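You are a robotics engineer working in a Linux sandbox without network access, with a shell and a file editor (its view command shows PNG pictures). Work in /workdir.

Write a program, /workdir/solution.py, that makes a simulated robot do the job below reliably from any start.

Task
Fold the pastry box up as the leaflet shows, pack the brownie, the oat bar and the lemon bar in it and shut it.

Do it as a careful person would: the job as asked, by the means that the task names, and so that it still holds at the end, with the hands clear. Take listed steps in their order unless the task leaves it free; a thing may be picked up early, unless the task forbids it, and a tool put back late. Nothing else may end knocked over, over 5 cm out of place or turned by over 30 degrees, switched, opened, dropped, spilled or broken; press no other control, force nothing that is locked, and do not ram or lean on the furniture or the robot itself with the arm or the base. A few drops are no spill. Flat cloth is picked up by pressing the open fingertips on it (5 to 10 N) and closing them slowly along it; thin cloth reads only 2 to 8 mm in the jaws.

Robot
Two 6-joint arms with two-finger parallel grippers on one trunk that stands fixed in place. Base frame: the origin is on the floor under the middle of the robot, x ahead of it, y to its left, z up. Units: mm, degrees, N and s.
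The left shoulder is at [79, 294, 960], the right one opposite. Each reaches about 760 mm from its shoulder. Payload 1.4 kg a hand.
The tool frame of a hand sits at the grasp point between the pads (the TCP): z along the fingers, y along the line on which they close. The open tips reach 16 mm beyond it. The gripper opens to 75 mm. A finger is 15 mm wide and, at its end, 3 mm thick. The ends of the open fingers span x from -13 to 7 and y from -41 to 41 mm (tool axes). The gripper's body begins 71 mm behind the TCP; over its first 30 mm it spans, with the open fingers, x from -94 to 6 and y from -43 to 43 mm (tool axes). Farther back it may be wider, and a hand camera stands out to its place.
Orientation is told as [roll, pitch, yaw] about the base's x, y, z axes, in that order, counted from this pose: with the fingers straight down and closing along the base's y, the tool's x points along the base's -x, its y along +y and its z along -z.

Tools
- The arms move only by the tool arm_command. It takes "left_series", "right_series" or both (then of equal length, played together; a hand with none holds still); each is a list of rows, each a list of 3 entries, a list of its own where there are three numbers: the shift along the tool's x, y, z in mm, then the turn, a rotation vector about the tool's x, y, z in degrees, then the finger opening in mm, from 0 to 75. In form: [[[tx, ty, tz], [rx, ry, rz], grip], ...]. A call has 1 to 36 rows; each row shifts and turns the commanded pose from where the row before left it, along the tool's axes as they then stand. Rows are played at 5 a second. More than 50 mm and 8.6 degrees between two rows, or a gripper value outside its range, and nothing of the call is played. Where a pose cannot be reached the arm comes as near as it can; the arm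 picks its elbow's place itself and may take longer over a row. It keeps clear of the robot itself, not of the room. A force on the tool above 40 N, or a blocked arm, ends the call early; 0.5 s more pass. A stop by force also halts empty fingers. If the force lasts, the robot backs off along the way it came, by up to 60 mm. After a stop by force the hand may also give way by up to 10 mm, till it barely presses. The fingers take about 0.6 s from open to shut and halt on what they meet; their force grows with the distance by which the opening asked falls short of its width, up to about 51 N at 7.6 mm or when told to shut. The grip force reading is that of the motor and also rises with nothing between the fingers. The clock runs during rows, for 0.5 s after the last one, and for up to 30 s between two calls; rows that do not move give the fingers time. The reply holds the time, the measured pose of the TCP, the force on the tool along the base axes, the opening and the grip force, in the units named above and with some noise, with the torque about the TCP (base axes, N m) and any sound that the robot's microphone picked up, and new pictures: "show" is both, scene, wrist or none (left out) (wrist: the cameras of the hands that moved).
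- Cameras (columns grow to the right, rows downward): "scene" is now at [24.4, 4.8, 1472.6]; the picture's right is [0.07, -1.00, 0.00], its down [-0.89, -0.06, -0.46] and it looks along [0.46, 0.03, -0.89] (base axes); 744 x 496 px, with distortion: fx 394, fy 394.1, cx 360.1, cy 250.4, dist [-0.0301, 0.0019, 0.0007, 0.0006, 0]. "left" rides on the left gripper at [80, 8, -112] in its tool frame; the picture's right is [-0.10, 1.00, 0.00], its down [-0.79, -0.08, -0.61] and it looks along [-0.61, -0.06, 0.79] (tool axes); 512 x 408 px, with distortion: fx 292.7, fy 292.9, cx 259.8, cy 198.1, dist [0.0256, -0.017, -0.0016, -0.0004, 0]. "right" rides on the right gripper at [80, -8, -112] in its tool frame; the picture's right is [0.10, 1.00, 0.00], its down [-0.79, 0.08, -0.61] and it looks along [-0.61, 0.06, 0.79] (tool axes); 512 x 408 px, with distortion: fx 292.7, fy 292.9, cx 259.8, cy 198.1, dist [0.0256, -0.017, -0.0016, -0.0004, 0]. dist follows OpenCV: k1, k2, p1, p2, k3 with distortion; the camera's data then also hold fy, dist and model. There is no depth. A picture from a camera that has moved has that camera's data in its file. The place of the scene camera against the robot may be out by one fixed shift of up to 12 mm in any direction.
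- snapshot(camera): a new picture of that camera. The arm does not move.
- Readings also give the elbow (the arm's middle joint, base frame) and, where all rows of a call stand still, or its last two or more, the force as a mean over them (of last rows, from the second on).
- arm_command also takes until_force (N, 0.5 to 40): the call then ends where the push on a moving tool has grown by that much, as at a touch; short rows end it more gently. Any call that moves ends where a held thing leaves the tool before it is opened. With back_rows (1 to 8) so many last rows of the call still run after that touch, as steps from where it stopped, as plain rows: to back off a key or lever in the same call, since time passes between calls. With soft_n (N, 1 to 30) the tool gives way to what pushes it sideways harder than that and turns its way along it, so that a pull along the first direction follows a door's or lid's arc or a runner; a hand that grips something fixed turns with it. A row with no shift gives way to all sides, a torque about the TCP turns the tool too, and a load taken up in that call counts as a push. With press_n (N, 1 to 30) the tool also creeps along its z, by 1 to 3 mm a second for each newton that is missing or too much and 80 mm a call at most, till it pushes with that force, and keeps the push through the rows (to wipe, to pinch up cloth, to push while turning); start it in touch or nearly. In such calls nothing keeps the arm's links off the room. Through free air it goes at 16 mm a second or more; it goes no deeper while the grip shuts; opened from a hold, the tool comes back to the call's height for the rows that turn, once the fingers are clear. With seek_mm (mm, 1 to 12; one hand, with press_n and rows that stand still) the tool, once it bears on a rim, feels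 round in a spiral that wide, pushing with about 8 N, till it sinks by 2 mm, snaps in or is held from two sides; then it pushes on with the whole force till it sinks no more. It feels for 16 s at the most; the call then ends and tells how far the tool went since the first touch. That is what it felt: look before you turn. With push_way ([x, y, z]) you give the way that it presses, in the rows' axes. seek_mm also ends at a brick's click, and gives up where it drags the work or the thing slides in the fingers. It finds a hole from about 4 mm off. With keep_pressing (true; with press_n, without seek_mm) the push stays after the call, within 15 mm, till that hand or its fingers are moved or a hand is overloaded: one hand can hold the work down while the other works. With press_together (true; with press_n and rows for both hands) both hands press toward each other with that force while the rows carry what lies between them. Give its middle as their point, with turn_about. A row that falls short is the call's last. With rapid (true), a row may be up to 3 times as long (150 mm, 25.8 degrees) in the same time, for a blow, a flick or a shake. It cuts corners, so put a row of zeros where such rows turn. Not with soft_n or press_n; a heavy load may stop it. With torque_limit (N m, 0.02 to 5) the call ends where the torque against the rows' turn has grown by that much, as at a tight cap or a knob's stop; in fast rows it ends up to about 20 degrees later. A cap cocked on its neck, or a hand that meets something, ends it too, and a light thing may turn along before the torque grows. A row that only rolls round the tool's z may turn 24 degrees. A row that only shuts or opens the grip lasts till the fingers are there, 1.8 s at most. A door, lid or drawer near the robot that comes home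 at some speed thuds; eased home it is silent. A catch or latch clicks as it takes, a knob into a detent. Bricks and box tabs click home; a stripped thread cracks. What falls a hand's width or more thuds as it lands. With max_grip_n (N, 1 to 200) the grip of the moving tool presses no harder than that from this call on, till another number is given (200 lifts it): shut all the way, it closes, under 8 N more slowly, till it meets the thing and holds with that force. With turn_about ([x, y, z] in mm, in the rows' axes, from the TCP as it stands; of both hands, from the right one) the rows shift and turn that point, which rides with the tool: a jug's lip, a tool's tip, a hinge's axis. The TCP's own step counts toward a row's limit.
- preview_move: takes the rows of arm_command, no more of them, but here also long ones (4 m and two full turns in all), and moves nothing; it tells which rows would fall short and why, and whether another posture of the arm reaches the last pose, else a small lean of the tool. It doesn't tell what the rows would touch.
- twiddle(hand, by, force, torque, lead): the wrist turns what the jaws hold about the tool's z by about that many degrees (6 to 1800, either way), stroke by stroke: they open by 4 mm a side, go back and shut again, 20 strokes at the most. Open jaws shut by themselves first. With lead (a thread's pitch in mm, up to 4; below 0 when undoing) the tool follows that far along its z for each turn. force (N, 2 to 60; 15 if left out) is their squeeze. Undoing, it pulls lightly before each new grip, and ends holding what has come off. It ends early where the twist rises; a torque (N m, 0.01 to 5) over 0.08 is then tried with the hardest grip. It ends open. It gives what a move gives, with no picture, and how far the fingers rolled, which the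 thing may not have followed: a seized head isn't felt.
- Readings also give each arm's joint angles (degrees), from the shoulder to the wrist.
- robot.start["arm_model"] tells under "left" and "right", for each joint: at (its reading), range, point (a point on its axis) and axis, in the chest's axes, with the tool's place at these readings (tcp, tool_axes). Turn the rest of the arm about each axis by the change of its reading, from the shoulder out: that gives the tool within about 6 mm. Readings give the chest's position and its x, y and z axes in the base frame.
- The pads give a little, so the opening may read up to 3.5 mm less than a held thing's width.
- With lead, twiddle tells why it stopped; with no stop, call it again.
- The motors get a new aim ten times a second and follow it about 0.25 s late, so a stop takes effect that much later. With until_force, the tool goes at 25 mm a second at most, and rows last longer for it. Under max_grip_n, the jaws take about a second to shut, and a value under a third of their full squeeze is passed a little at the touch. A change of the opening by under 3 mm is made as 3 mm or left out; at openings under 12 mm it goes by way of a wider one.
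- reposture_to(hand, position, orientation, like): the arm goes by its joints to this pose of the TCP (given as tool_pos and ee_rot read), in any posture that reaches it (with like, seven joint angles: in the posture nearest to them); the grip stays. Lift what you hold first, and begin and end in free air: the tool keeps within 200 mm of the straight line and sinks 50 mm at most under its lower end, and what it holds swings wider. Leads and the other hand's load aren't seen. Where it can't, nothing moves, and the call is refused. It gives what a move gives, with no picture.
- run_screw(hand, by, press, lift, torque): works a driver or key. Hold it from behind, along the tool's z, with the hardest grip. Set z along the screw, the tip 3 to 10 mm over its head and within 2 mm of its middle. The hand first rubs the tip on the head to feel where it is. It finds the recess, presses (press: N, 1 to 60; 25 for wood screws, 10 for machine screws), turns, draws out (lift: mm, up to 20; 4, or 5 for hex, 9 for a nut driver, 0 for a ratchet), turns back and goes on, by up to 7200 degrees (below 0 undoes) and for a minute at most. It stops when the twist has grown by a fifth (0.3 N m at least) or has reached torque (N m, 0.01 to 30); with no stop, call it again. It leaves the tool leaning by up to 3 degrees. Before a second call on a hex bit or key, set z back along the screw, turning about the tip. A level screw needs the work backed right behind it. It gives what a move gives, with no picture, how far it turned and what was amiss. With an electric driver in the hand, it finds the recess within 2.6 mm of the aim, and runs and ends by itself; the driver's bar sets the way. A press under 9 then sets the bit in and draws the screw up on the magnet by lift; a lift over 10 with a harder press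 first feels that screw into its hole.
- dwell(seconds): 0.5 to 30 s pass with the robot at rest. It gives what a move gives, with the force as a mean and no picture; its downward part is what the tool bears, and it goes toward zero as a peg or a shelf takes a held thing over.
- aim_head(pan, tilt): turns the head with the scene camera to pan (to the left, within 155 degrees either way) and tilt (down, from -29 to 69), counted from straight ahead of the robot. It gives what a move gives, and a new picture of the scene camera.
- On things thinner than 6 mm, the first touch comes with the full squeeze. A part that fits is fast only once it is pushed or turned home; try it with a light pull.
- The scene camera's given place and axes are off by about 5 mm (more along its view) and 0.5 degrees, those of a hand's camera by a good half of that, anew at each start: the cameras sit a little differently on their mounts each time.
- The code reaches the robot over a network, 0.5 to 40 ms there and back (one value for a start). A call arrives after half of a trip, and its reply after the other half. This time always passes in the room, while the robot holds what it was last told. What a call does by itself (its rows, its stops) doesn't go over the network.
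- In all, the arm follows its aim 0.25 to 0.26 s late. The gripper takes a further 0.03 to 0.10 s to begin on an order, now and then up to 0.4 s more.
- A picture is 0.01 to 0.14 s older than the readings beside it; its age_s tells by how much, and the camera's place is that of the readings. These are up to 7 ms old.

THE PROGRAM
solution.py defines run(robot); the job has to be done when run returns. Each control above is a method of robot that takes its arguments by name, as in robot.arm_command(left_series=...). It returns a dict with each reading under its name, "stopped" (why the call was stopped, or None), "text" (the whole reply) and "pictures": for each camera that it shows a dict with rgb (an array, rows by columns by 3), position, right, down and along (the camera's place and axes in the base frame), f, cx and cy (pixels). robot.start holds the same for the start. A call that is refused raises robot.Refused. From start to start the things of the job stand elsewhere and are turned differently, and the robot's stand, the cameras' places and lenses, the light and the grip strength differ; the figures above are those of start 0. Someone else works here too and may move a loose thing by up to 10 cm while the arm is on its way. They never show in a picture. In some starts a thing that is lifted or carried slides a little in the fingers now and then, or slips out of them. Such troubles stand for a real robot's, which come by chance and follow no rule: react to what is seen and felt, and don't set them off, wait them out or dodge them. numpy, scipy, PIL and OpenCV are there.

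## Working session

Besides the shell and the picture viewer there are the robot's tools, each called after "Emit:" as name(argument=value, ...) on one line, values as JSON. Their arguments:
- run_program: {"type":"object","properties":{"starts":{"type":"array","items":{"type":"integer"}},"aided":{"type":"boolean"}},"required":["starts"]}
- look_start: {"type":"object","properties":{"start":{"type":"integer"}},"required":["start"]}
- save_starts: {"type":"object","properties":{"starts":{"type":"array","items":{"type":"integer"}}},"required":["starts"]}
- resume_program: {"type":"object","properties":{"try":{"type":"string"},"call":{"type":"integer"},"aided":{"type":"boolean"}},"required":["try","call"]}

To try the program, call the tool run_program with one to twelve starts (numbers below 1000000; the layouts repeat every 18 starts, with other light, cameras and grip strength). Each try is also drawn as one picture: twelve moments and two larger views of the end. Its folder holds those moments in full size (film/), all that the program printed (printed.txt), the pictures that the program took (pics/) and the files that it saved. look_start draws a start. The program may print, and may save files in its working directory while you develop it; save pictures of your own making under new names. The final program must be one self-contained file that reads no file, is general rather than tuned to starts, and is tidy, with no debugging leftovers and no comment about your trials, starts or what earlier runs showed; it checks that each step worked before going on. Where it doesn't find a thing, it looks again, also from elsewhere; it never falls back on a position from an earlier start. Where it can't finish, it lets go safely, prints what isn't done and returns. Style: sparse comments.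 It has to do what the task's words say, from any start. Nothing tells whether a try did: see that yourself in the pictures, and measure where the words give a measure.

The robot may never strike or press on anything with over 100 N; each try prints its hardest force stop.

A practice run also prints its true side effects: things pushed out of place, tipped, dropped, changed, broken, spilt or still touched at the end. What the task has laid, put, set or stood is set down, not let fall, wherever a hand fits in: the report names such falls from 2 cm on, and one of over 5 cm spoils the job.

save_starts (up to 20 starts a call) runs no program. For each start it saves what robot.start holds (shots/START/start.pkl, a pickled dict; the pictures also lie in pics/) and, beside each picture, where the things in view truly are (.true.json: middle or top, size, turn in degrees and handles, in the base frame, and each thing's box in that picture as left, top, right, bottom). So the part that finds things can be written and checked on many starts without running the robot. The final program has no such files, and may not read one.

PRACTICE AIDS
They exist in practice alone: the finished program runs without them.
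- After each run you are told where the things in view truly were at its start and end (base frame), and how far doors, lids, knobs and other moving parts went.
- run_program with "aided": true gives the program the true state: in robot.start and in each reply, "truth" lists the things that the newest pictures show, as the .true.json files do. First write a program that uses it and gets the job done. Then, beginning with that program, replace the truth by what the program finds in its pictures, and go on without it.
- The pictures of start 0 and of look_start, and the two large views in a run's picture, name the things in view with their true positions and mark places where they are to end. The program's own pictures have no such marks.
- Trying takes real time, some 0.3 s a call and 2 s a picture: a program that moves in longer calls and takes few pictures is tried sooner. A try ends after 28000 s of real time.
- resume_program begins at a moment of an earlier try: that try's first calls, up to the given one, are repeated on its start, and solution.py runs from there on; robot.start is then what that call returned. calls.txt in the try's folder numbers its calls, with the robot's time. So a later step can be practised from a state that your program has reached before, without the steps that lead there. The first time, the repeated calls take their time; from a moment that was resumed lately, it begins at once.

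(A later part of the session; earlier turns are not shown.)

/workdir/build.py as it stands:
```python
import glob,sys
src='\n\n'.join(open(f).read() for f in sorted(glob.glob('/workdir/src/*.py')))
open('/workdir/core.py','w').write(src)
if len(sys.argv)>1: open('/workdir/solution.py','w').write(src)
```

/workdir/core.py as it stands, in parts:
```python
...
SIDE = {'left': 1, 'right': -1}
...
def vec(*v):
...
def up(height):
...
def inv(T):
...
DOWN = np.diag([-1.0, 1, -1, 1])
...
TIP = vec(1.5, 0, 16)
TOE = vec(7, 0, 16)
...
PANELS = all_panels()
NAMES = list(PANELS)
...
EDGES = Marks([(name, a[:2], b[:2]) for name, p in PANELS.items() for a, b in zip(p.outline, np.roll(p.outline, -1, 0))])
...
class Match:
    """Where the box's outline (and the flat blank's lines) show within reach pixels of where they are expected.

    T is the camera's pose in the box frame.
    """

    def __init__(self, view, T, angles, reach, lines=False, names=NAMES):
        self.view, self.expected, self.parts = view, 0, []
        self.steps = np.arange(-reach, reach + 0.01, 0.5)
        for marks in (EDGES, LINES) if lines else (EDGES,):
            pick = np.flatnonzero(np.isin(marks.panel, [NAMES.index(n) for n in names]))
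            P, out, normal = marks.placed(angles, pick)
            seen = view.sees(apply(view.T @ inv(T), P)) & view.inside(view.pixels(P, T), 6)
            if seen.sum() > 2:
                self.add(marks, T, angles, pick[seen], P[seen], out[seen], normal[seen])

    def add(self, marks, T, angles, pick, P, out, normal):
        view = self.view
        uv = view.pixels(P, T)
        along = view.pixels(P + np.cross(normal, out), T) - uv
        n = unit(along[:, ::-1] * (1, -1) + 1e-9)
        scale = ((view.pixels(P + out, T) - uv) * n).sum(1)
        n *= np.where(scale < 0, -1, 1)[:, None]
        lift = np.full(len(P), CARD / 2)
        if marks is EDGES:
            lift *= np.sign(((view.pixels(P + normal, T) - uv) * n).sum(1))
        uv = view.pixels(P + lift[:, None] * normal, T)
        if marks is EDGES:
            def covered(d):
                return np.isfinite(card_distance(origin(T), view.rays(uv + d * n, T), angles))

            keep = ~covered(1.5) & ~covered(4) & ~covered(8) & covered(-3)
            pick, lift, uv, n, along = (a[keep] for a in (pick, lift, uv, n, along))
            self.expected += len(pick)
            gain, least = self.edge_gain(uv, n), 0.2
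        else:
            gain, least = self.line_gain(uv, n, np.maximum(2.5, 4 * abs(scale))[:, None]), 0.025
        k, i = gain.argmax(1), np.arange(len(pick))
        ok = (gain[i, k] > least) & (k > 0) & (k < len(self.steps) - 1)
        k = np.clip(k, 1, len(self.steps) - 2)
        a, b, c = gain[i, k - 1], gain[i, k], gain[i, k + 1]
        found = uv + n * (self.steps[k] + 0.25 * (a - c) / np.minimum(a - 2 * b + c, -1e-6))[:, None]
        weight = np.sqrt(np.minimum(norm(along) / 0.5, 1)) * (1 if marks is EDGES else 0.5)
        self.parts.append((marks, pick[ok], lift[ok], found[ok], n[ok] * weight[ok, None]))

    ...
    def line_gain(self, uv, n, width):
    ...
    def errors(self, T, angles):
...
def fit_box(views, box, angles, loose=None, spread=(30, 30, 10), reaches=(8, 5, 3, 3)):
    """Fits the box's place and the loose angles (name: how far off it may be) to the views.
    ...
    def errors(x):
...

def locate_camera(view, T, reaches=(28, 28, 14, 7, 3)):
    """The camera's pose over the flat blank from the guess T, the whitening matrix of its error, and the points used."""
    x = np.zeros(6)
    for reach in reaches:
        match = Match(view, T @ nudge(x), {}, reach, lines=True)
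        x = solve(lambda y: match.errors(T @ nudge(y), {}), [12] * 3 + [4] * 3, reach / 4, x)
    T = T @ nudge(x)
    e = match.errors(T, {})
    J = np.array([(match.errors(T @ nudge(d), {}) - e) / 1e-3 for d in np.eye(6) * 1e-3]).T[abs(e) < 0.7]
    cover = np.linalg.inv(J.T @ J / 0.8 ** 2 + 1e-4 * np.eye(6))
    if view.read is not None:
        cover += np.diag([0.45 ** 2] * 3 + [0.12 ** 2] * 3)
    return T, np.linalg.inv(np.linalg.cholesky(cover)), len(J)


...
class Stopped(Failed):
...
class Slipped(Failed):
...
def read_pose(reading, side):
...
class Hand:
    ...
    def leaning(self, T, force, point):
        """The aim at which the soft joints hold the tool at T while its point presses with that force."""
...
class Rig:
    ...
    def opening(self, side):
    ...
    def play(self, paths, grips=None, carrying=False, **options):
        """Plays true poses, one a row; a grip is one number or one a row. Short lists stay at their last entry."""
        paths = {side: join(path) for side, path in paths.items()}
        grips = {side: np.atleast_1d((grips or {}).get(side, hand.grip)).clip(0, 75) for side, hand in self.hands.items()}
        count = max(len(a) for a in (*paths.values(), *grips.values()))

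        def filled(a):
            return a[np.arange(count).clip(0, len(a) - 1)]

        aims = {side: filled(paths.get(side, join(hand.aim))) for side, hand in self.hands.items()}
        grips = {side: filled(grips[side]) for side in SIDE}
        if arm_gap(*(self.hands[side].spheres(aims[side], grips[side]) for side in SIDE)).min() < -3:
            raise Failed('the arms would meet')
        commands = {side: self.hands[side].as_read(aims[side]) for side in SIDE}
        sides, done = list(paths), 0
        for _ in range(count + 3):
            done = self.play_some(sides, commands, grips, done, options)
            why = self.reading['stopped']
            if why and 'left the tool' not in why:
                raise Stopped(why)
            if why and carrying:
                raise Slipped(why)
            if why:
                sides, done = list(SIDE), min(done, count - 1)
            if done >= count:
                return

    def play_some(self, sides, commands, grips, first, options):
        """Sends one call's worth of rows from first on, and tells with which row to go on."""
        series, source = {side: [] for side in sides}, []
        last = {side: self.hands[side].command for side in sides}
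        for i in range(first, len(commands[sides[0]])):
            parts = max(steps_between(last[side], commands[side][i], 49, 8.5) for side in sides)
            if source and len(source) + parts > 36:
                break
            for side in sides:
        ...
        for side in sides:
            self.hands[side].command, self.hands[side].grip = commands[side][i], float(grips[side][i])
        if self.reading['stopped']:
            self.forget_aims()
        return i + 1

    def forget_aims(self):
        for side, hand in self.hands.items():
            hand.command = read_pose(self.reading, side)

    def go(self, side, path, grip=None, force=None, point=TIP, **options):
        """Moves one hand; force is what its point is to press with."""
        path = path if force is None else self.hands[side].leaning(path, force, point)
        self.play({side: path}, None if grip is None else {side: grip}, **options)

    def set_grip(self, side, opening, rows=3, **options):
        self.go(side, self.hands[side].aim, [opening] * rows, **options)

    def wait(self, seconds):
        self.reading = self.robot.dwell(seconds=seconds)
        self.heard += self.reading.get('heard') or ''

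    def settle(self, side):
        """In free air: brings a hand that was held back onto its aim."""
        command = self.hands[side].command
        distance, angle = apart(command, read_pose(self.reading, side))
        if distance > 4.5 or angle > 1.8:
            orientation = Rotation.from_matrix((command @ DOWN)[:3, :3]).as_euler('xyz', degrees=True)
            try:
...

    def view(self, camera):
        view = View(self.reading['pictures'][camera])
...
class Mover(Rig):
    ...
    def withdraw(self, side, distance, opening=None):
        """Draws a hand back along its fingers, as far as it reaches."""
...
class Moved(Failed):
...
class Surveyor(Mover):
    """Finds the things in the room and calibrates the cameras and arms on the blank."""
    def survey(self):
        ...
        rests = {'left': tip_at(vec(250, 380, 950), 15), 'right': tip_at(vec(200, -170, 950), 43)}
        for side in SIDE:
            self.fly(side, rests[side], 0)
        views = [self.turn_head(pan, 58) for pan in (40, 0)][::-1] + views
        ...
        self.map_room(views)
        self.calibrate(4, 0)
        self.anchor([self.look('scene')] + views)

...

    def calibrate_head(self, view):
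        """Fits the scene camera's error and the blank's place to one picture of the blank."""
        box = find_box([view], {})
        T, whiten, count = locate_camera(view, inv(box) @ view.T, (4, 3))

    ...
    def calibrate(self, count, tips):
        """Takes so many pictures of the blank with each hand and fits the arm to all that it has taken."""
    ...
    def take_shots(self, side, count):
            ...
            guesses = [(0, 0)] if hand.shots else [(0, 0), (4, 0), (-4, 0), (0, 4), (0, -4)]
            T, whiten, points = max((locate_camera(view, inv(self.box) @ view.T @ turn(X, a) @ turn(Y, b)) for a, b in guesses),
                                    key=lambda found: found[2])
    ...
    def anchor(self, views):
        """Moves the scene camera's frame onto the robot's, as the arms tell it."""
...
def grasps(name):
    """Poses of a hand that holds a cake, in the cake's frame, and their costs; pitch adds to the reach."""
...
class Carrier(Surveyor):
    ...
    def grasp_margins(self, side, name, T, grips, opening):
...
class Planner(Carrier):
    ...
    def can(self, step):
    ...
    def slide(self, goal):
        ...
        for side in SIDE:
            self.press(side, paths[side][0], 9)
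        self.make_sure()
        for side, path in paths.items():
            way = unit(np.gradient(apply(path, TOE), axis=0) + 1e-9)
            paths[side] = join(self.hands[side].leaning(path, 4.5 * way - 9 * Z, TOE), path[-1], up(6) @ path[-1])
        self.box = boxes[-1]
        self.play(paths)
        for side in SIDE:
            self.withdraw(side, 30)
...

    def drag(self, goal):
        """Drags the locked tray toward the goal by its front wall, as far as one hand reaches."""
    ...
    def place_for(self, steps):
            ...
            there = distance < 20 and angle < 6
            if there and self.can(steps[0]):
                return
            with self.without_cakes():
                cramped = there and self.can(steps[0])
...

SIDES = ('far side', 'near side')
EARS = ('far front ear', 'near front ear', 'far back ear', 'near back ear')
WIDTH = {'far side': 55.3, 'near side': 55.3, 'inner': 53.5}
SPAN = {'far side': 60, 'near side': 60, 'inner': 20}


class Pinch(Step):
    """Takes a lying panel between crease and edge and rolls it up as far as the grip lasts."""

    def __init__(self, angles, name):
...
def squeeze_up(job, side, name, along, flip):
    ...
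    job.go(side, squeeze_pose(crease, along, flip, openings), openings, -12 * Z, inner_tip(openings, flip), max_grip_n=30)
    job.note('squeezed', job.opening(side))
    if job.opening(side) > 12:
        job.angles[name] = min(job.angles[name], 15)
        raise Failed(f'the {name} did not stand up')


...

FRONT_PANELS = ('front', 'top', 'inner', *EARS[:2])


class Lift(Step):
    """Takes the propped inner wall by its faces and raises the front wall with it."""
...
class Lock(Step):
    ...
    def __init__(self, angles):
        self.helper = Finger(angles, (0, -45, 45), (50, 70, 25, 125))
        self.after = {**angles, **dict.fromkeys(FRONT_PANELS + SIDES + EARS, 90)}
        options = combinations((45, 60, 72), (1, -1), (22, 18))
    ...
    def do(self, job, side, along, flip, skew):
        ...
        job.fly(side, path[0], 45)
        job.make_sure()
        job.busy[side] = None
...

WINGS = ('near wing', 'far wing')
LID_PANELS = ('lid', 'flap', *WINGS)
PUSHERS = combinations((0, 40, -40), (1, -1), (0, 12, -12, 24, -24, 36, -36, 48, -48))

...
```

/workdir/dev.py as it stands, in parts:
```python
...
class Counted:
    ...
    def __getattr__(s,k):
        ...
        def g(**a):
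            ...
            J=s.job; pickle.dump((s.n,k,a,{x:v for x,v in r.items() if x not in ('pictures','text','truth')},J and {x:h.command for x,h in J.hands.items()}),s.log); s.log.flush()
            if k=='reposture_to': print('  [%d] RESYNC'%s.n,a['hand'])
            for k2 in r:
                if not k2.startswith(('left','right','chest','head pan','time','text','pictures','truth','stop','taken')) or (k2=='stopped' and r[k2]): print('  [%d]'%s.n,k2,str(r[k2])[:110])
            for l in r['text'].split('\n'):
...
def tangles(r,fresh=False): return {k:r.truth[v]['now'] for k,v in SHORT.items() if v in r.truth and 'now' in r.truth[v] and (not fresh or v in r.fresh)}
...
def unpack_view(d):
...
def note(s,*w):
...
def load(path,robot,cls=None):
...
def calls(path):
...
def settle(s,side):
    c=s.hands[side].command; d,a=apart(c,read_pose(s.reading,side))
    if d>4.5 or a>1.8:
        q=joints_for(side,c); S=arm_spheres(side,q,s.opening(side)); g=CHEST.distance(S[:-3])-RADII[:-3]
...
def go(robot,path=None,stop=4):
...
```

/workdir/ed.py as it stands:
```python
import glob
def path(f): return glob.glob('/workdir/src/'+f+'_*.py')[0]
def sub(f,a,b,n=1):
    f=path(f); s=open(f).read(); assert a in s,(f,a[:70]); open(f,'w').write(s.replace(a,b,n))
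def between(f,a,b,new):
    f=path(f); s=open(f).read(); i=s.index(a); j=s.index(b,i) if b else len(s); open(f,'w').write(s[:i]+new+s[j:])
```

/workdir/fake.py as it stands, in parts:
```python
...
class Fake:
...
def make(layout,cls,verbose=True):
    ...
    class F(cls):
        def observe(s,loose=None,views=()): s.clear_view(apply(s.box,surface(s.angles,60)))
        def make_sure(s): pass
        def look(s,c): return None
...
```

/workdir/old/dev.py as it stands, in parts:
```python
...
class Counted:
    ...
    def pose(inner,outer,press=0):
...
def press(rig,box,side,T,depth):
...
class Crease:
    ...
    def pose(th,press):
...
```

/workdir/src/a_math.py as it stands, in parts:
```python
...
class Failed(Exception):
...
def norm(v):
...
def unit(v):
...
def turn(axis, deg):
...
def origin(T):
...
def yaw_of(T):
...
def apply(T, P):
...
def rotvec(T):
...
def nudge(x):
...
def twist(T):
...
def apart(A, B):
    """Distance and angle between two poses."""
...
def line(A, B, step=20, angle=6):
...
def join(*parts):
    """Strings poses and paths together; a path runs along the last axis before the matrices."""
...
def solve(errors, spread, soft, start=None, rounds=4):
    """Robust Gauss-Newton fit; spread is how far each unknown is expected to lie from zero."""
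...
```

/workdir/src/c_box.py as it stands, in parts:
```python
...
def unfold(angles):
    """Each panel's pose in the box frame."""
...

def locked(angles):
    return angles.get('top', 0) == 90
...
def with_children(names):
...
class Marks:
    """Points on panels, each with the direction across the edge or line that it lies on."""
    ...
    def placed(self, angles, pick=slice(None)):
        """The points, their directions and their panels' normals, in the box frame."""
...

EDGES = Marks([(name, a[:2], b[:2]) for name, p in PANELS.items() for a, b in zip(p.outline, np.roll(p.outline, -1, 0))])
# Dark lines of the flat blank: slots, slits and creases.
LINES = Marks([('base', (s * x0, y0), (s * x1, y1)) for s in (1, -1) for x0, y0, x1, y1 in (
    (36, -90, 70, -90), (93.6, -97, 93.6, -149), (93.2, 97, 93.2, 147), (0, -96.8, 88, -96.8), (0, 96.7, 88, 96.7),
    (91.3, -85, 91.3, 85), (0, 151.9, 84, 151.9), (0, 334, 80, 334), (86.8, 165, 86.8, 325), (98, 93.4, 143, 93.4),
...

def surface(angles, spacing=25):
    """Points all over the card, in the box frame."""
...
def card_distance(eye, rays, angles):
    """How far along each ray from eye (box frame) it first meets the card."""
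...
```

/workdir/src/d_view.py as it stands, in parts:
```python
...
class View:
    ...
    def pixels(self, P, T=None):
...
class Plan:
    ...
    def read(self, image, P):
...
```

```bash
cd /workdir && grep -h -A1 "squeeze inner" runs/0[3-7]*/printed.txt | cut -c1-220 | head -20; python3 - <<'EOF'
from dev import *
C=calls('078_start15')
for n,k,a,r,cmd in C:
    if 362<=n<=367:
        print(n,k,{x:(len(v) if 'series' in x else v) for x,v in a.items()},r['right_tool_pos'],r['right_ee_rot'],r['right_opening'],r['right_gripper_force'],r['right_ft_force'])
        if n<len(C): print('    cmd after',origin(C[n][4]['right']))
EOF
ls runs/078_start15/film; python3 mont.py v/a.png 2 1.0 r:runs/078_start15/pics/387_right.png runs/078_start15/pics/396_scene.png
```

```text
  press left [-2.4  2.6 26.4]   squeeze inner wall 69.2 o 16.7   [340] stopped stopped in row 3 (right hand): the held thing left the tool; the commanded pose is now the measured one
45: [43.0, 3.3, 39.9] 90: [75.9, -2.4, 14.5] err [-1.6 -9.  -0.6] set [41.5, 0.5, 31.7]
--
  press left [-1.8  2.5 27.1]   squeeze inner wall 82.0 o 4.1 [-0.0, 5.7, 84.1] 2.0
90: [88.3, -2.4, 2.2] err [-0.9  2.3 -5.1]
--
  squeeze inner wall 60.1 o 24.1      H 340 [-3.1  3.7 26.6] [-4.8 63.7 -1.3] A [ 2.  -1.7 12. ] [-3.9 -0.3  5.8]
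[-0.1, 4.2, 85.7] 2.0
362 arm_command {'right_series': 7} [425.8, -236.0, 800.5] [-0.9, -1.0, 12.3] 55.6 0.1 [-2.1, -0.6, 0.2]
    cmd after [ 427.5 -235.2  801.6]
00_0s.png
01_69s.png
02_130s.png
03_266s.png
04_390s.png
05_440s.png
06_536s.png
07_624s.png
08_728s.png
09_774s.png
10_836s.png
11_856s.pngTraceback (most recent call last):
  File "<stdin>", line 5, in <module>
KeyError: 'right_tool_pos'
```

View /workdir/v/a.png

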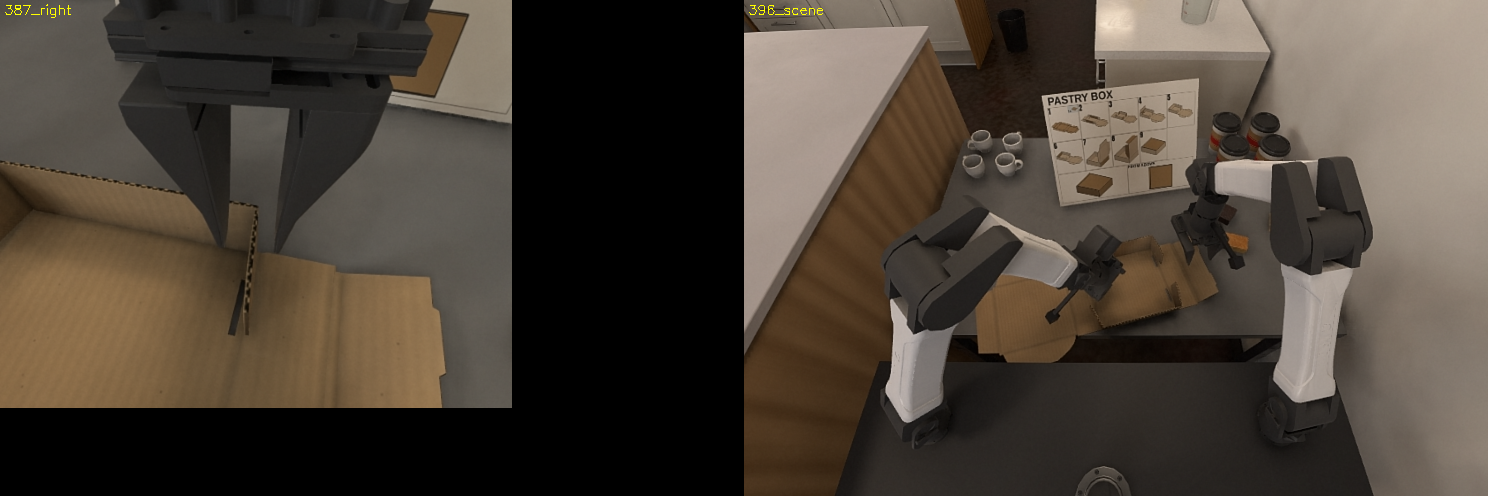

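```bash
cd /workdir && cat > e1.py <<'EOF'
from ed import *
between('c','# Dark lines of the flat blank','def surface','''def blank_lines():
    """Slots, slits and creases, each in the frame of the panel that has to lie flat for it to show as a dark line."""
    flat = unfold({})
    for end, s in (('near', -1), ('far', 1)):
        for name, x0, y0, x1, y1 in (
                ('base', 36, -90, 70, -90), ('front', 0, -96.8, 88, -96.8), ('back', 0, 96.7, 88, 96.7), ('lid', 0, 151.9, 84, 151.9),
                ('flap', 0, 334, 80, 334), (end + ' side', 91.3, -85, 91.3, 85), (end + ' wing', 86.8, 165, 86.8, 325),
                (end + ' front ear', 93.6, -97, 93.6, -149), (end + ' front ear', 98, -93.5, 143, -93.5),
                (end + ' back ear', 93.2, 97, 93.2, 147), (end + ' back ear', 98, 93.4, 143, 93.4)):
            yield name, *apply(inv(flat[name]), [(s * x0, y0, 0), (s * x1, y1, 0)])[:, :2]


LINES = Marks(blank_lines())


def lying(angles):
    return set(NAMES) - with_children(name for name, angle in angles.items() if abs(angle) > 3)


''')
sub('c','''EDGES = Marks([(name, a[:2], b[:2]) for name, p in PANELS.items() for a, b in zip(p.outline, np.roll(p.outline, -1, 0))])
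''','''EDGES = Marks([(name, a[:2], b[:2]) for name, p in PANELS.items() for a, b in zip(p.outline, np.roll(p.outline, -1, 0))])


''')
sub('c','''def locked(angles):''','''SIDES = ('far side', 'near side')
EARS = ('far front ear', 'near front ear', 'far back ear', 'near back ear')
FRONT_PANELS = ('front', 'top', 'inner', *EARS[:2])
WALLS = FRONT_PANELS + SIDES + EARS[2:]
WINGS = ('near wing', 'far wing')
LID_PANELS = ('lid', 'flap', *WINGS)


def locked(angles):''')
sub('j','''SIDES = ('far side', 'near side')
EARS = ('far front ear', 'near front ear', 'far back ear', 'near back ear')
''','')
sub('j','''FRONT_PANELS = ('front', 'top', 'inner', *EARS[:2])


''','')
sub('j','dict.fromkeys(FRONT_PANELS + SIDES + EARS, 90)','dict.fromkeys(WALLS, 90)')
sub('l','FRONT_PANELS + SIDES + EARS','WALLS')
sub('k','''WINGS = ('near wing', 'far wing')
LID_PANELS = ('lid', 'flap', *WINGS)
''','')
sub('e',"""(and the flat blank's lines) show""","""(and the lines on its lying panels) show""")
sub('e','''        for marks in (EDGES, LINES) if lines else (EDGES,):
            pick = np.flatnonzero(np.isin(marks.panel, [NAMES.index(n) for n in names]))
''','''        for marks, panels in (EDGES, names), (LINES, lying(angles) if lines else ()):
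            pick = np.flatnonzero(np.isin(marks.panel, [NAMES.index(n) for n in panels]))
''')
sub('e','''            gain, least = self.line_gain(uv, n, np.maximum(2.5, 4 * abs(scale))[:, None]), 0.025
''','''            bare = card_distance(origin(T), unit(P - origin(T)), angles) > norm(P - origin(T)) - 6
            gain, least = self.line_gain(uv, n, np.maximum(2.5, 4 * abs(scale))[:, None]) * bare[:, None], 0.025
''')
between('e','def locate_camera','    cover =','''def locate_camera(view, T, angles, reaches=(28, 28, 14, 7, 3)):
    """The camera's pose over the box from the guess T, the whitening matrix of its error, and the number of points used."""
    x, firm = np.zeros(6), lying(angles).union(WALLS if locked(angles) else ())
    for reach in reaches:
        match = Match(view, T @ nudge(x), angles, reach, True, firm)
        x = solve(lambda y: match.errors(T @ nudge(y), angles), [12] * 3 + [4] * 3, reach / 4, x)
    T = T @ nudge(x)
    e = match.errors(T, angles)
    J = np.array([(match.errors(T @ nudge(d), angles) - e) / 1e-3 for d in np.eye(6) * 1e-3]).T[abs(e) < 0.7]
''')
sub('g','locate_camera(view, inv(box) @ view.T, (4, 3))','locate_camera(view, inv(box) @ view.T, {}, (4, 3))')
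sub('g','turn(Y, b)) for a, b','turn(Y, b), self.angles) for a, b')
EOF
python3 e1.py; python3 build.py; cat > t7.py <<'EOF'
# residual of the arm model in the hand views of a run
from dev import *
import glob
for f in sorted(glob.glob('runs/'+sys.argv[1]+'/obs_*.pkl')):
    o=pickle.load(open(f,'rb'))
    if len(o['views'])<2: continue
    v=unpack_view(o['views'][1]); ang={**o['angles'],**o['found']}; T0=inv(o['box'])@v.T
    t=time.time(); T,W,n=locate_camera(v,T0,ang,(14,7,3))
    tip=vec(0,112*0.6+60,0); tip=apply(inv(v.told),apply(v.read,TIP))
    d=apply(o['box']@T,tip)-apply(v.T,tip)
    J=np.array([(apply(T@nudge(e),tip)-apply(T,tip))/1e-3 for e in np.eye(6)*1e-3]).T; C=J@np.linalg.inv(W.T@W)@J.T
    print(f[-8:-4],n,'tip err',d,'sd',np.sqrt(np.diag(C)),'rot',rotvec(inv(T0)@T),'chi',norm(W@twist(inv(T)@T0)).round(1),round(time.time()-t,2))
EOF
python3 t7.py 078_start15
```

```text
0048 31 tip err [ 0.2 -1.  -0.4] sd [3.  0.7 2.8] rot [0.2 0.2 0. ] chi 2.1 0.16
0073 43 tip err [ 0.1 -1.2 -0.7] sd [3.  0.8 2.5] rot [0.2 0.2 0.1] chi 2.4 0.16
0089 90 tip err [-2.1  1.9 -3.1] sd [1.7 2.5 1.7] rot [-0.2  0.1  0.2] chi 4.9 0.16
0150 20 tip err [ 0.6  0.4 -1. ] sd [30.6 41.9 51.2] rot [0.2 0.2 0.1] chi 2.0 0.15
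0175 31 tip err [ 1.8 -1.1 -1.1] sd [11.  22.8 35.1] rot [ 0.5  0.1 -0.1] chi 3.8 0.15
0196 77 tip err [ 2.8  0.8 -1.7] sd [1.8 3.3 2.8] rot [ 0.2 -0.  -0. ] chi 5.0 0.16
0221 23 tip err [-2.8  1.1 -1. ] sd [25.8 14.6 10. ] rot [0.3 0.6 0.1] chi 5.6 0.15
0244 23 tip err [-0.7 -0.4 -0.9] sd [65.  16.3 59. ] rot [ 0.4 -0.1  0.3] chi 2.2 0.15
0262 44 tip err [-0.9  0.8 -0.6] sd [2.4 2.3 5.5] rot [ 0.1  0.2 -0.3] chi 2.2 0.16
0278 102 tip err [-1.3 -2.  -0.5] sd [1.  0.7 0.8] rot [ 0.4 -0.1 -0.2] chi 4.7 0.16
0297 65 tip err [-0.7  0.1  0. ] sd [4.2 0.7 1.8] rot [ 0.  -0.4 -0. ] chi 1.8 0.16
0315 104 tip err [-0.9  0.1 -0.2] sd [0.7 0.7 0.8] rot [ 0.2  0.4 -0.1] chi 2.7 0.16
0358 31 tip err [-0.   1.1 -2.2] sd [11.   1.2  2.7] rot [ 0.1  0.1 -0.5] chi 2.9 0.15
```

```bash
cd /workdir && cat > lg.py <<'EOF'
# lg.py run side first last : readings per call, with lag of the tips behind the command
from dev import *
C=calls(sys.argv[1]); sides=sys.argv[2].split(','); a,b=int(sys.argv[3]),int(sys.argv[4])
for i,(n,k,arg,r,cmd) in enumerate(C):
    if a<=n<=b and 'left_tool_pos' in r:
        s='%d %s'%(n,k[:5] if k!='arm_command' else 'x%d'%max(len(v) for x,v in arg.items() if 'series' in x))
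        for side in sides:
            T=read_pose(r,side); c=C[min(i+1,len(C)-1)][4][side]
            s+=' | tip %s lag %s rot %s o %.1f g %.1f F %s'%(apply(T,TIP)-(0,0,740),apply(T,TIP)-apply(c,TIP),rotvec(inv(c)@T),r[side+'_opening'],r[side+'_gripper_force'],np.round(r[side+'_ft_force']))
        print(s,r.get('heard') or '')
EOF
python3 lg.py 078_start15 right 30 42; python3 lg.py 078_start15 right 53 68 | awk 'NR%2==0'; python3 lg.py 078_start15 left,right 97 99;python3 lg.py 078_start15 left,right 110 113
```

```text
30 x6 | tip [503.8 -95.4   3.2] lag [ 0.6 -1.4  1.6] rot [-0.1  0.3  0.3] o 60.9 g 0.0 F [-6. -3.  2.] 
31 x7 | tip [502.3 -95.6  -1.4] lag [ 9.1 -6.5 19.7] rot [2.  2.  0.5] o 60.9 g 0.1 F [ 0.  1. 26.] 
32 x6 | tip [498.4 -95.8  -2. ] lag [ 8.3 -6.3 18.9] rot [1.8 2.  0.4] o 52.0 g 11.9 F [ 1.  1. 24.] 
33 x7 | tip [498.5 -96.2   2.2] lag [ 8.4 -6.1 17.9] rot [1.7 1.9 0.1] o 52.0 g 10.8 F [ 2.  2. 25.] 
34 x16 | tip [497.1 -96.1   3.7] lag [12.4 -4.1 17.9] rot [ 2.8  1.6 -0.3] o 51.9 g 11.3 F [ 2.  2. 25.] 
35 x16 | tip [496.3 -97.    5.5] lag [17.  -3.1 18.8] rot [ 3.5  1.6 -0.4] o 51.9 g 10.8 F [ 2.  1. 25.] 
36 x16 | tip [495.5 -97.4   7.6] lag [21.3 -1.5 20.5] rot [ 4.8  1.6 -0.4] o 51.9 g 11.3 F [ 1.  2. 25.] 
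37 x16 | tip [494.4 -97.4   9.8] lag [25.3  0.6 22.8] rot [ 6.3  1.4 -0.5] o 51.9 g 11.0 F [ 0.  2. 24.] 
38 x16 | tip [493.2 -98.2  11.6] lag [28.7  1.8 25.2] rot [ 7.   1.4 -0.6] o 51.3 g 8.3 F [-1.  1. 25.] 
39 x16 | tip [491.9 -98.6  13.2] lag [31.6  3.2 27.7] rot [ 7.7  1.5 -0.8] o 50.8 g 12.8 F [-3.  1. 27.] 
40 x16 | tip [490.5 -99.   14.4] lag [34.   4.7 30.2] rot [ 8.8  1.4 -0.6] o 50.8 g 12.9 F [-3.  0. 28.] 
41 x16 | tip [497.4 -98.4  22.4] lag [0. 0. 0.] rot [0. 0. 0.] o 48.3 g 0.0 F [-1.  0.  2.] 
42 x10 | tip [488.3 -99.4  14. ] lag [35.1  6.  31.4] rot [ 9.5  0.9 -0.3] o 47.3 g 0.0 F [-2. -1. 26.] 
54 x7 | tip [491.7 -97.2   2.5] lag [ 6.9 -5.4 17.9] rot [ 1.8  2.  -0.2] o 51.2 g 12.9 F [ 1.  1. 23.] 
56 x8 | tip [489.7 -98.4   5.9] lag [15.7 -2.9 18.9] rot [ 3.9  1.7 -0.5] o 51.2 g 13.2 F [-1.  1. 25.] 
58 x8 | tip [487.7 -98.8   9.3] lag [23.7  0.7 22.1] rot [ 5.9  1.7 -0.5] o 51.2 g 12.8 F [-1.  1. 26.] 
60 x8 | tip [485.3 -99.8  13.1] lag [30.1  3.4 27.4] rot [ 8.1  1.3 -0.2] o 50.8 g 11.2 F [-4.  1. 28.] 
62 x8 | tip [ 482.5 -100.9   15.8] lag [34.2  5.7 32.9] rot [9.9 1.  0.2] o 50.5 g 9.8 F [-6.  0. 28.] 
64 x8 | tip [ 480.1 -100.7   18.9] lag [36.6  8.6 39.3] rot [11.2  0.4  0.7] o 50.3 g 8.6 F [-7.  1. 26.] 
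66 x8 | tip [ 476.7 -101.2   22.7] lag [35.6 10.1 46.5] rot [12.5  0.3  1.4] o 49.5 g 11.0 F [-4.  1. 21.] 
68 dwell | tip [ 476.3 -101.    23. ] lag [35.3 10.4 47.2] rot [12.8  0.1  1.9] o 49.5 g 11.4 F [-4. -0. 23.] 
97 x36 | tip [299.4 118.7   1.4] lag [ 22.  -23.6   1.7] rot [ 1.8 -6.4 -0.7] o 0.0 g 40.3 F [ 5. -6. 22.] | tip [ 429.1 -147.1    1.8] lag [-26.4 -21.5   6.5] rot [ 2.7  6.9 -0.6] o 0.0 g 37.8 F [-6. -6.  9.] 
98 x9 | tip [280.2 140.5   5.8] lag [ 1.4 -3.8 -2.5] rot [ 0.6 -0.5 -0.2] o 0.0 g 40.7 F [ 1. -2. -1.] | tip [ 456.5 -111.     4.4] lag [-6.4 -5.3 -3.2] rot [ 0.5  1.7 -0.4] o 0.0 g 37.2 F [3. 2. 0.] 
99 x4 | tip [277.8 142.8  36. ] lag [-1.6 -1.5 -2.2] rot [0.5 0.1 0.1] o 0.0 g 41.1 F [ 1. -0. -2.] | tip [ 457.  -110.7    4.1] lag [-6.  -5.  -3.5] rot [ 0.5  1.6 -0.4] o 0.0 g 37.9 F [2. 0. 1.] 
110 x6 | tip [301.2 123.2   2.2] lag [-1.8  1.6  3.5] rot [ 0.1  0.9 -0.1] o 0.0 g 40.5 F [-1.  0. 14.] | tip [ 442.2 -152.     1.6] lag [-1.3 -0.1  7. ] rot [-0.2  0.4  0. ] o 0.0 g 37.6 F [ 2.  1. 12.] 
112 x13 | tip [280.4 141.5   5.8] lag [ 1.5 -2.9 -2.5] rot [ 0.5 -0.3 -0.2] o 0.0 g 40.3 F [ 0. -0.  1.] | tip [ 463.4 -107.6    8.1] lag [ 0.4 -1.9  0.5] rot [ 0.4  0.  -0.1] o 0.0 g 37.5 F [-4. -2.  2.] 
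113 x4 | tip [278.1 143.   35. ] lag [-1.3 -1.3 -3.2] rot [ 0.6  0.  -0. ] o 0.0 g 41.1 F [ 2. -2. -1.] | tip [ 464.2 -106.8    8.7] lag [ 1.3 -1.2  1.1] rot [ 0.4 -0.2 -0.1] o 0.0 g 37.5 F [-2. -1.  0.] 
```

```bash
cd /workdir && cat > ov.py <<'EOF'
# ov.py run n... : overlay of the fitted box (green: matched points, red: the model's outline) on the views
from dev import *
ims=[]
for n in sys.argv[2:]:
    o=pickle.load(open('runs/%s/obs_%04d.pkl'%(sys.argv[1],int(n)),'rb')); ang={**o['angles'],**o['found']}
    for d in o['views']:
        v=unpack_view(d); P=apply(o['box'],surface(ang)); uv=v.pixels(P)
        if v.read is None: lo=np.maximum(uv.min(0)-15,0).astype(int); hi=np.minimum(uv.max(0)+15,v.rgb.shape[1::-1]).astype(int)
        else: lo=np.zeros(2,int); hi=np.array(v.rgb.shape[1::-1])
        k=min(740/(hi-lo)[0],560/(hi-lo)[1]); im=cv2.resize(v.rgb[lo[1]:hi[1],lo[0]:hi[0],::-1],None,fx=k,fy=k,interpolation=cv2.INTER_CUBIC)
        px=lambda p:tuple(np.round((p-lo+0.5)*k-0.5).astype(int).tolist())
        for p in v.pixels(apply(o['box'],EDGES.placed(ang)[0]))[::2]: cv2.circle(im,px(p),1,(0,0,255),-1)
        for part in Match(v,inv(o['box'])@v.T,ang,4*v.slop).parts:
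            for p in part[3]: cv2.circle(im,px(p),1,(0,255,0),-1)
        ims.append(np.pad(im,((0,560-im.shape[0]),(0,740-im.shape[1]),(0,0))))
if len(ims)%2: ims.append(0*ims[0])
cv2.imwrite('v/a.png',np.vstack([np.hstack(ims[i:i+2]) for i in range(0,len(ims),2)]))
EOF
python3 ov.py 078_start15 196
```

```text
(no output)
```

View /workdir/v/a.png

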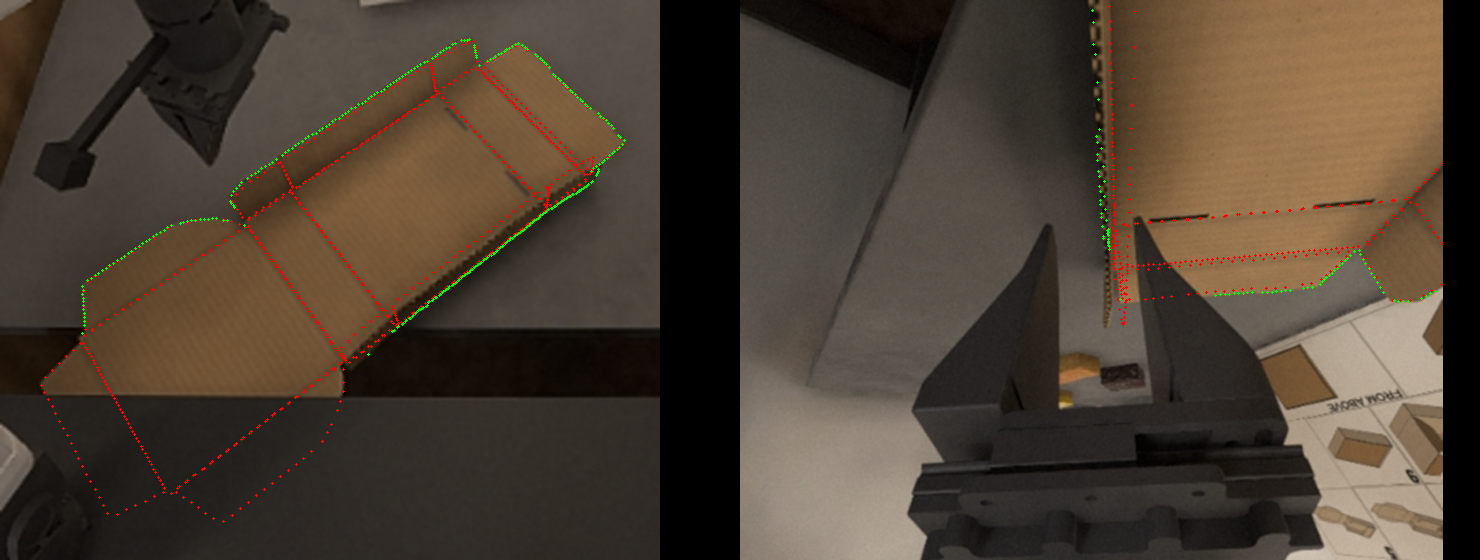

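```bash
cd /workdir && cat > e1.py <<'EOF'
from ed import *
between('f','''        sides, done = list(paths), 0''','''    def play_some''','''        sides, done = list(paths), 0
        for _ in range(count + 3):
            done = self.play_some(sides, commands, grips, done, options)
            why = self.reading['stopped']
            if why:
                self.forget_aims(paths)
                if 'left the tool' not in why:
                    raise Stopped(why)
                if carrying:
                    raise Slipped(why)
                sides, done = list(SIDE), min(done, count - 1)
            if done >= count:
                return

''')
between('f','''        if self.reading['stopped']:
            self.forget_aims()''','''    def go(self''','''        return i + 1

    def forget_aims(self, moved):
        """A stop sets both aims to where the hands are; those that were moving get theirs anew."""
        for side, hand in self.hands.items():
            hand.command = read_pose(self.reading, side)
        for side in moved:
            with contextlib.suppress(Failed):
                self.reposture(side)

    def reposture(self, side):
        command = self.hands[side].command
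        orientation = Rotation.from_matrix((command @ DOWN)[:3, :3]).as_euler('xyz', degrees=True)
        try:
            self.reading = self.robot.reposture_to(hand=side, position=list(origin(command)), orientation=list(orientation),
                                                   like=self.reading[side + '_joint angles'])
            why = self.reading['stopped']
        except self.robot.Refused as refusal:
            why = refusal
        if why:
            self.forget_aims(())
            raise Failed(f'the {side} hand is held back: {why}')

''')
between('f','''        command = self.hands[side].command
        distance, angle = apart(command''','''    def view(self''','''        distance, angle = apart(self.hands[side].command, read_pose(self.reading, side))
        if distance > 6 or angle > 2:
            self.reposture(side)

''')
sub('j','''    job.note('squeezed', job.opening(side))
    if job.opening(side) > 12:
        job.angles[name] = min(job.angles[name], 15)
''','''    job.note('squeezed', job.opening(side))
    if 7 < job.opening(side) < 32:
        job.set_grip(side, 0, 4, max_grip_n=200)
    if job.opening(side) > 9:
''')
between('i','''        for side, path in paths.items():
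            way = unit''','''        for side in SIDE:
            self.withdraw(side, 30)''','''        self.box = boxes[-1]
        self.rub(paths)
''')
sub('i','''    def drag(self''','''    def rub(self, paths):
        """Takes pressing fingertips along their paths, pushing on as hard as it takes for them to keep up."""
        ways = {side: unit(np.gradient(apply(path, TOE), axis=0) + 1e-9) for side, path in paths.items()}
        push, last = dict.fromkeys(SIDE, 4.0), len(paths['left']) - 1
        for rows in np.array_split(np.arange(last + 1), last // 6 + 1) + [[last] * 3] * 4:
            self.play({side: self.hands[side].leaning(paths[side][rows], push[side] * ways[side][rows] - 8 * Z, TOE) for side in SIDE})
            lags = {side: (apply(paths[side][rows[-1]], TOE) - apply(self.pose(side), TOE)) @ ways[side][rows[-1]] for side in SIDE}
            push = {side: np.clip(push[side] + 0.22 * lags[side], 0, 11) for side in SIDE}
            if rows[-1] == last and max(lags.values()) < 2.5:
                break
        self.note('rubbed', push, lags)
        self.play({side: join(self.hands[side].leaning(path[-1], -4 * Z, TOE), up(vec(0, 6)) @ path[-1]) for side, path in paths.items()})

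    def drag(self''')
sub('i','self.press(side, paths[side][0], 9)','self.press(side, paths[side][0], 8)')
sub('i','''        self.make_sure()
        self.box = boxes[-1]''','''        self.make_sure('right')
        self.box = boxes[-1]''')
sub('i','''            self.make_sure()
''','''            self.make_sure(side)
''')
sub('j','job.make_sure()','job.make_sure(side)')
between('g','    def make_sure','    def calibrate_head','''    def make_sure(self, side):
        """Raises if the box is no longer where it was last seen; where the arms hide it, that hand's camera tells."""
        def check(view):
            return fit_box([view], self.box, self.angles, spread=(3, 3, 1), reaches=(5, 3, 3))

        views = self.look('scene'), copy.copy(self.last_view)
        views[0].arms = views[1].arms = views[0].arms + views[1].arms
        (now, _, agree, _), (then, _, expected, _) = map(check, views)
        distance, angle = apart(now, then)
        moved = agree < 0.5 * expected or distance > 3 or angle > 1.2
        self.note('sure', distance, angle, agree, expected)
        if expected < 40:
            _, _, agree, expected = check(self.look(side))
            self.note('sure by hand', agree, expected)
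            moved = agree < 0.25 * expected - 8
        if moved:
            raise Moved('the box has been moved')

''')
sub('g','''        self.calibrate(4, 0)
        self.anchor([self.look('scene')] + views)''','''        self.calibrate(8, 4)
        self.anchor([self.look('scene')] + views)
        self.calibrated_at = self.box''')
sub('i','''            if there and self.can(steps[0]):
                return
''','''            if there and self.calibrated_at is not None and max(apart(self.box, self.calibrated_at) * vec(1, 3)) > 80:
                self.calibrated_at = None
                with contextlib.suppress(Failed):
                    self.calibrate(5, 0)
            if there and self.can(steps[0]):
                return
''')
s=open('fake.py').read()
s=s.replace("def make_sure(s): pass","def make_sure(s,side): pass\n        calibrated_at=None")
open('fake.py','w').write(s)
s=open('dev.py').read()
s=s.replace("if d>4.5 or a>1.8:","if d>6 or a>2:").replace("            if k=='reposture_to': print('  [%d] RESYNC'%s.n,a['hand'])\n","")
s=s.replace("print('  [%d]'%s.n,k2,str(r[k2])[:110])","print('  [%d]'%s.n,k2,str(r[k2]).replace('the commanded pose is now the measured one','').replace('stopped in ','')[:110])")
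s+='''
CHEAT=[True]
_obs=core.Surveyor.observe
def observe(s,loose=None,views=()):
    _obs(s,loose,views)
    if CHEAT[0] and hasattr(s.robot,'truth'):
        for k,v in tangles(s.robot,True).items():
            if k in (loose or {}) and abs(s.angles.get(k,0)-v)>6: print('  CHEAT',k); s.angles={**s.angles,k:v}
core.Surveyor.observe=observe
'''
open('dev.py','w').write(s)
EOF
python3 e1.py; python3 build.py; cat > t8.py <<'EOF'
from fake import *
from why import *
for lay in range(18):
    J=make(lay,Job); out=[]
    for n,T in J.cakes.items():
        g,_=grasps(n); m={s:J.grasp_margins(s,n,T[None],g,75)[0] for s in SIDE}
        best=max(SIDE,key=lambda s:m[s].max()); out.append('%s %s %s%d/%d'%(n[0],origin(T)[:2].round(),best[0],m[best].max(),(m['left']>0).sum()+(m['right']>0).sum()))
        if m[best].max()<4: out[-1]+=' y%.0f '%yaw_of(T)+why(J,best,T@g[m[best].argmax()],75,J.box,{},[n])+'/'+why(J,best,up(65)@T@g[m[best].argmax()],75,J.box,{},[n])
    print(lay,'; '.join(out))
EOF
python3 t8.py
```

```text
0 b [632. -76.] r15/2; o [ 499. -116.] r15/6; l [603.  98.] r-127/0 y63 q2=12:-59/q2=10:-66
1 b [ 541. -214.] r-25/0 y-152 behind#21:-25/behind#13:-20; o [ 490. -334.] r15/3; l [ 442. -108.] r15/6
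2 b [563. -30.] l15/2; o [406. -30.] l15/15; l [585. 156.] l15/4
3 b [585.   1.] l15/5; o [650. 108.] l-102/0 y114 behind#14:-103 leaflet#35:0/behind#2:-77 q2=36:13; l [ 565. -116.] r15/4
4 b [ 517. -109.] l15/16; o [585.  28.] l-69/0 y-85 behind#35:-70/behind#35:-70; l [698.  66.] r-281/0 y-113 q2=-39:-212/q2=-41:-220
5 b [ 517. -143.] l15/12; o [440. -74.] l15/10; l [626.  72.] r-212/0 y83 q2=-15:-142/q2=-18:-151
6 b [596. 111.] l15/4; o [579.   2.] l15/3; l [448. -18.] l15/14
7 b [ 516. -426.] r15/16; o [ 296. -421.] r15/6; l [ 653. -423.] r-155/0 y103 q2=5:-82 behind#18:-8/q2=1:-93 behind#0:-1
8 b [ 525. -198.] r15/3; o [502. -64.] l15/10; l [559. 121.] l1/1 y-53 leaflet#14:2 behind#14:11/behind#14:11
9 b [ 555. -131.] l15/10; o [572.   9.] l-84/0 y-74 leaflet#35:-84 behind#35:-43/leaflet#35:-59 behind#35:-37 q2=31:-3; l [681.  84.] r-240/0 y59 q2=-25:-172/q2=-28:-179
10 b [ 430. -159.] l15/15; o [ 571. -197.] r2/1 y179 wall#21:2 brownie#35:20/wall#21:2; l [646.  17.] r15/1
11 b [556. -71.] l15/9; o [645. -12.] l-142/0 y-67 q2=8:-73/q2=5:-81; l [715. 154.] l-409/0 y72 q2=-79:-333/q2=-85:-350
12 b [ 596. -153.] r15/4; o [560. -27.] r15/3; l [710.  -9.] l-219/0 y127 q2=-18:-151/q2=-21:-158
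13 b [712.  -9.] l-208/0 y-95 q2=-15:-140/q2=-17:-146; o [534. -65.] r15/4; l [ 611. -128.] l-177/0 y114 q2=-4:-108/q2=-7:-116
14 b [423. -98.] l15/20; o [ 675. -110.] r-2/0 y-7 wall#21:-2/wall#21:-2; l [617.  37.] l15/3
15 b [ 605. -350.] r15/8; o [ 507. -350.] r15/11; l [ 574. -503.] r15/4
16 b [652. 145.] l15/3; o [ 557. -181.] r11/3; l [674. -67.] r-156/0 y155 q2=3:-86/q2=0:-95
17 b [ 464. -205.] l15/13; o [ 552. -158.] r15/5; l [673. -78.] r-1/0 y-169 oat bar#35:-2/
```

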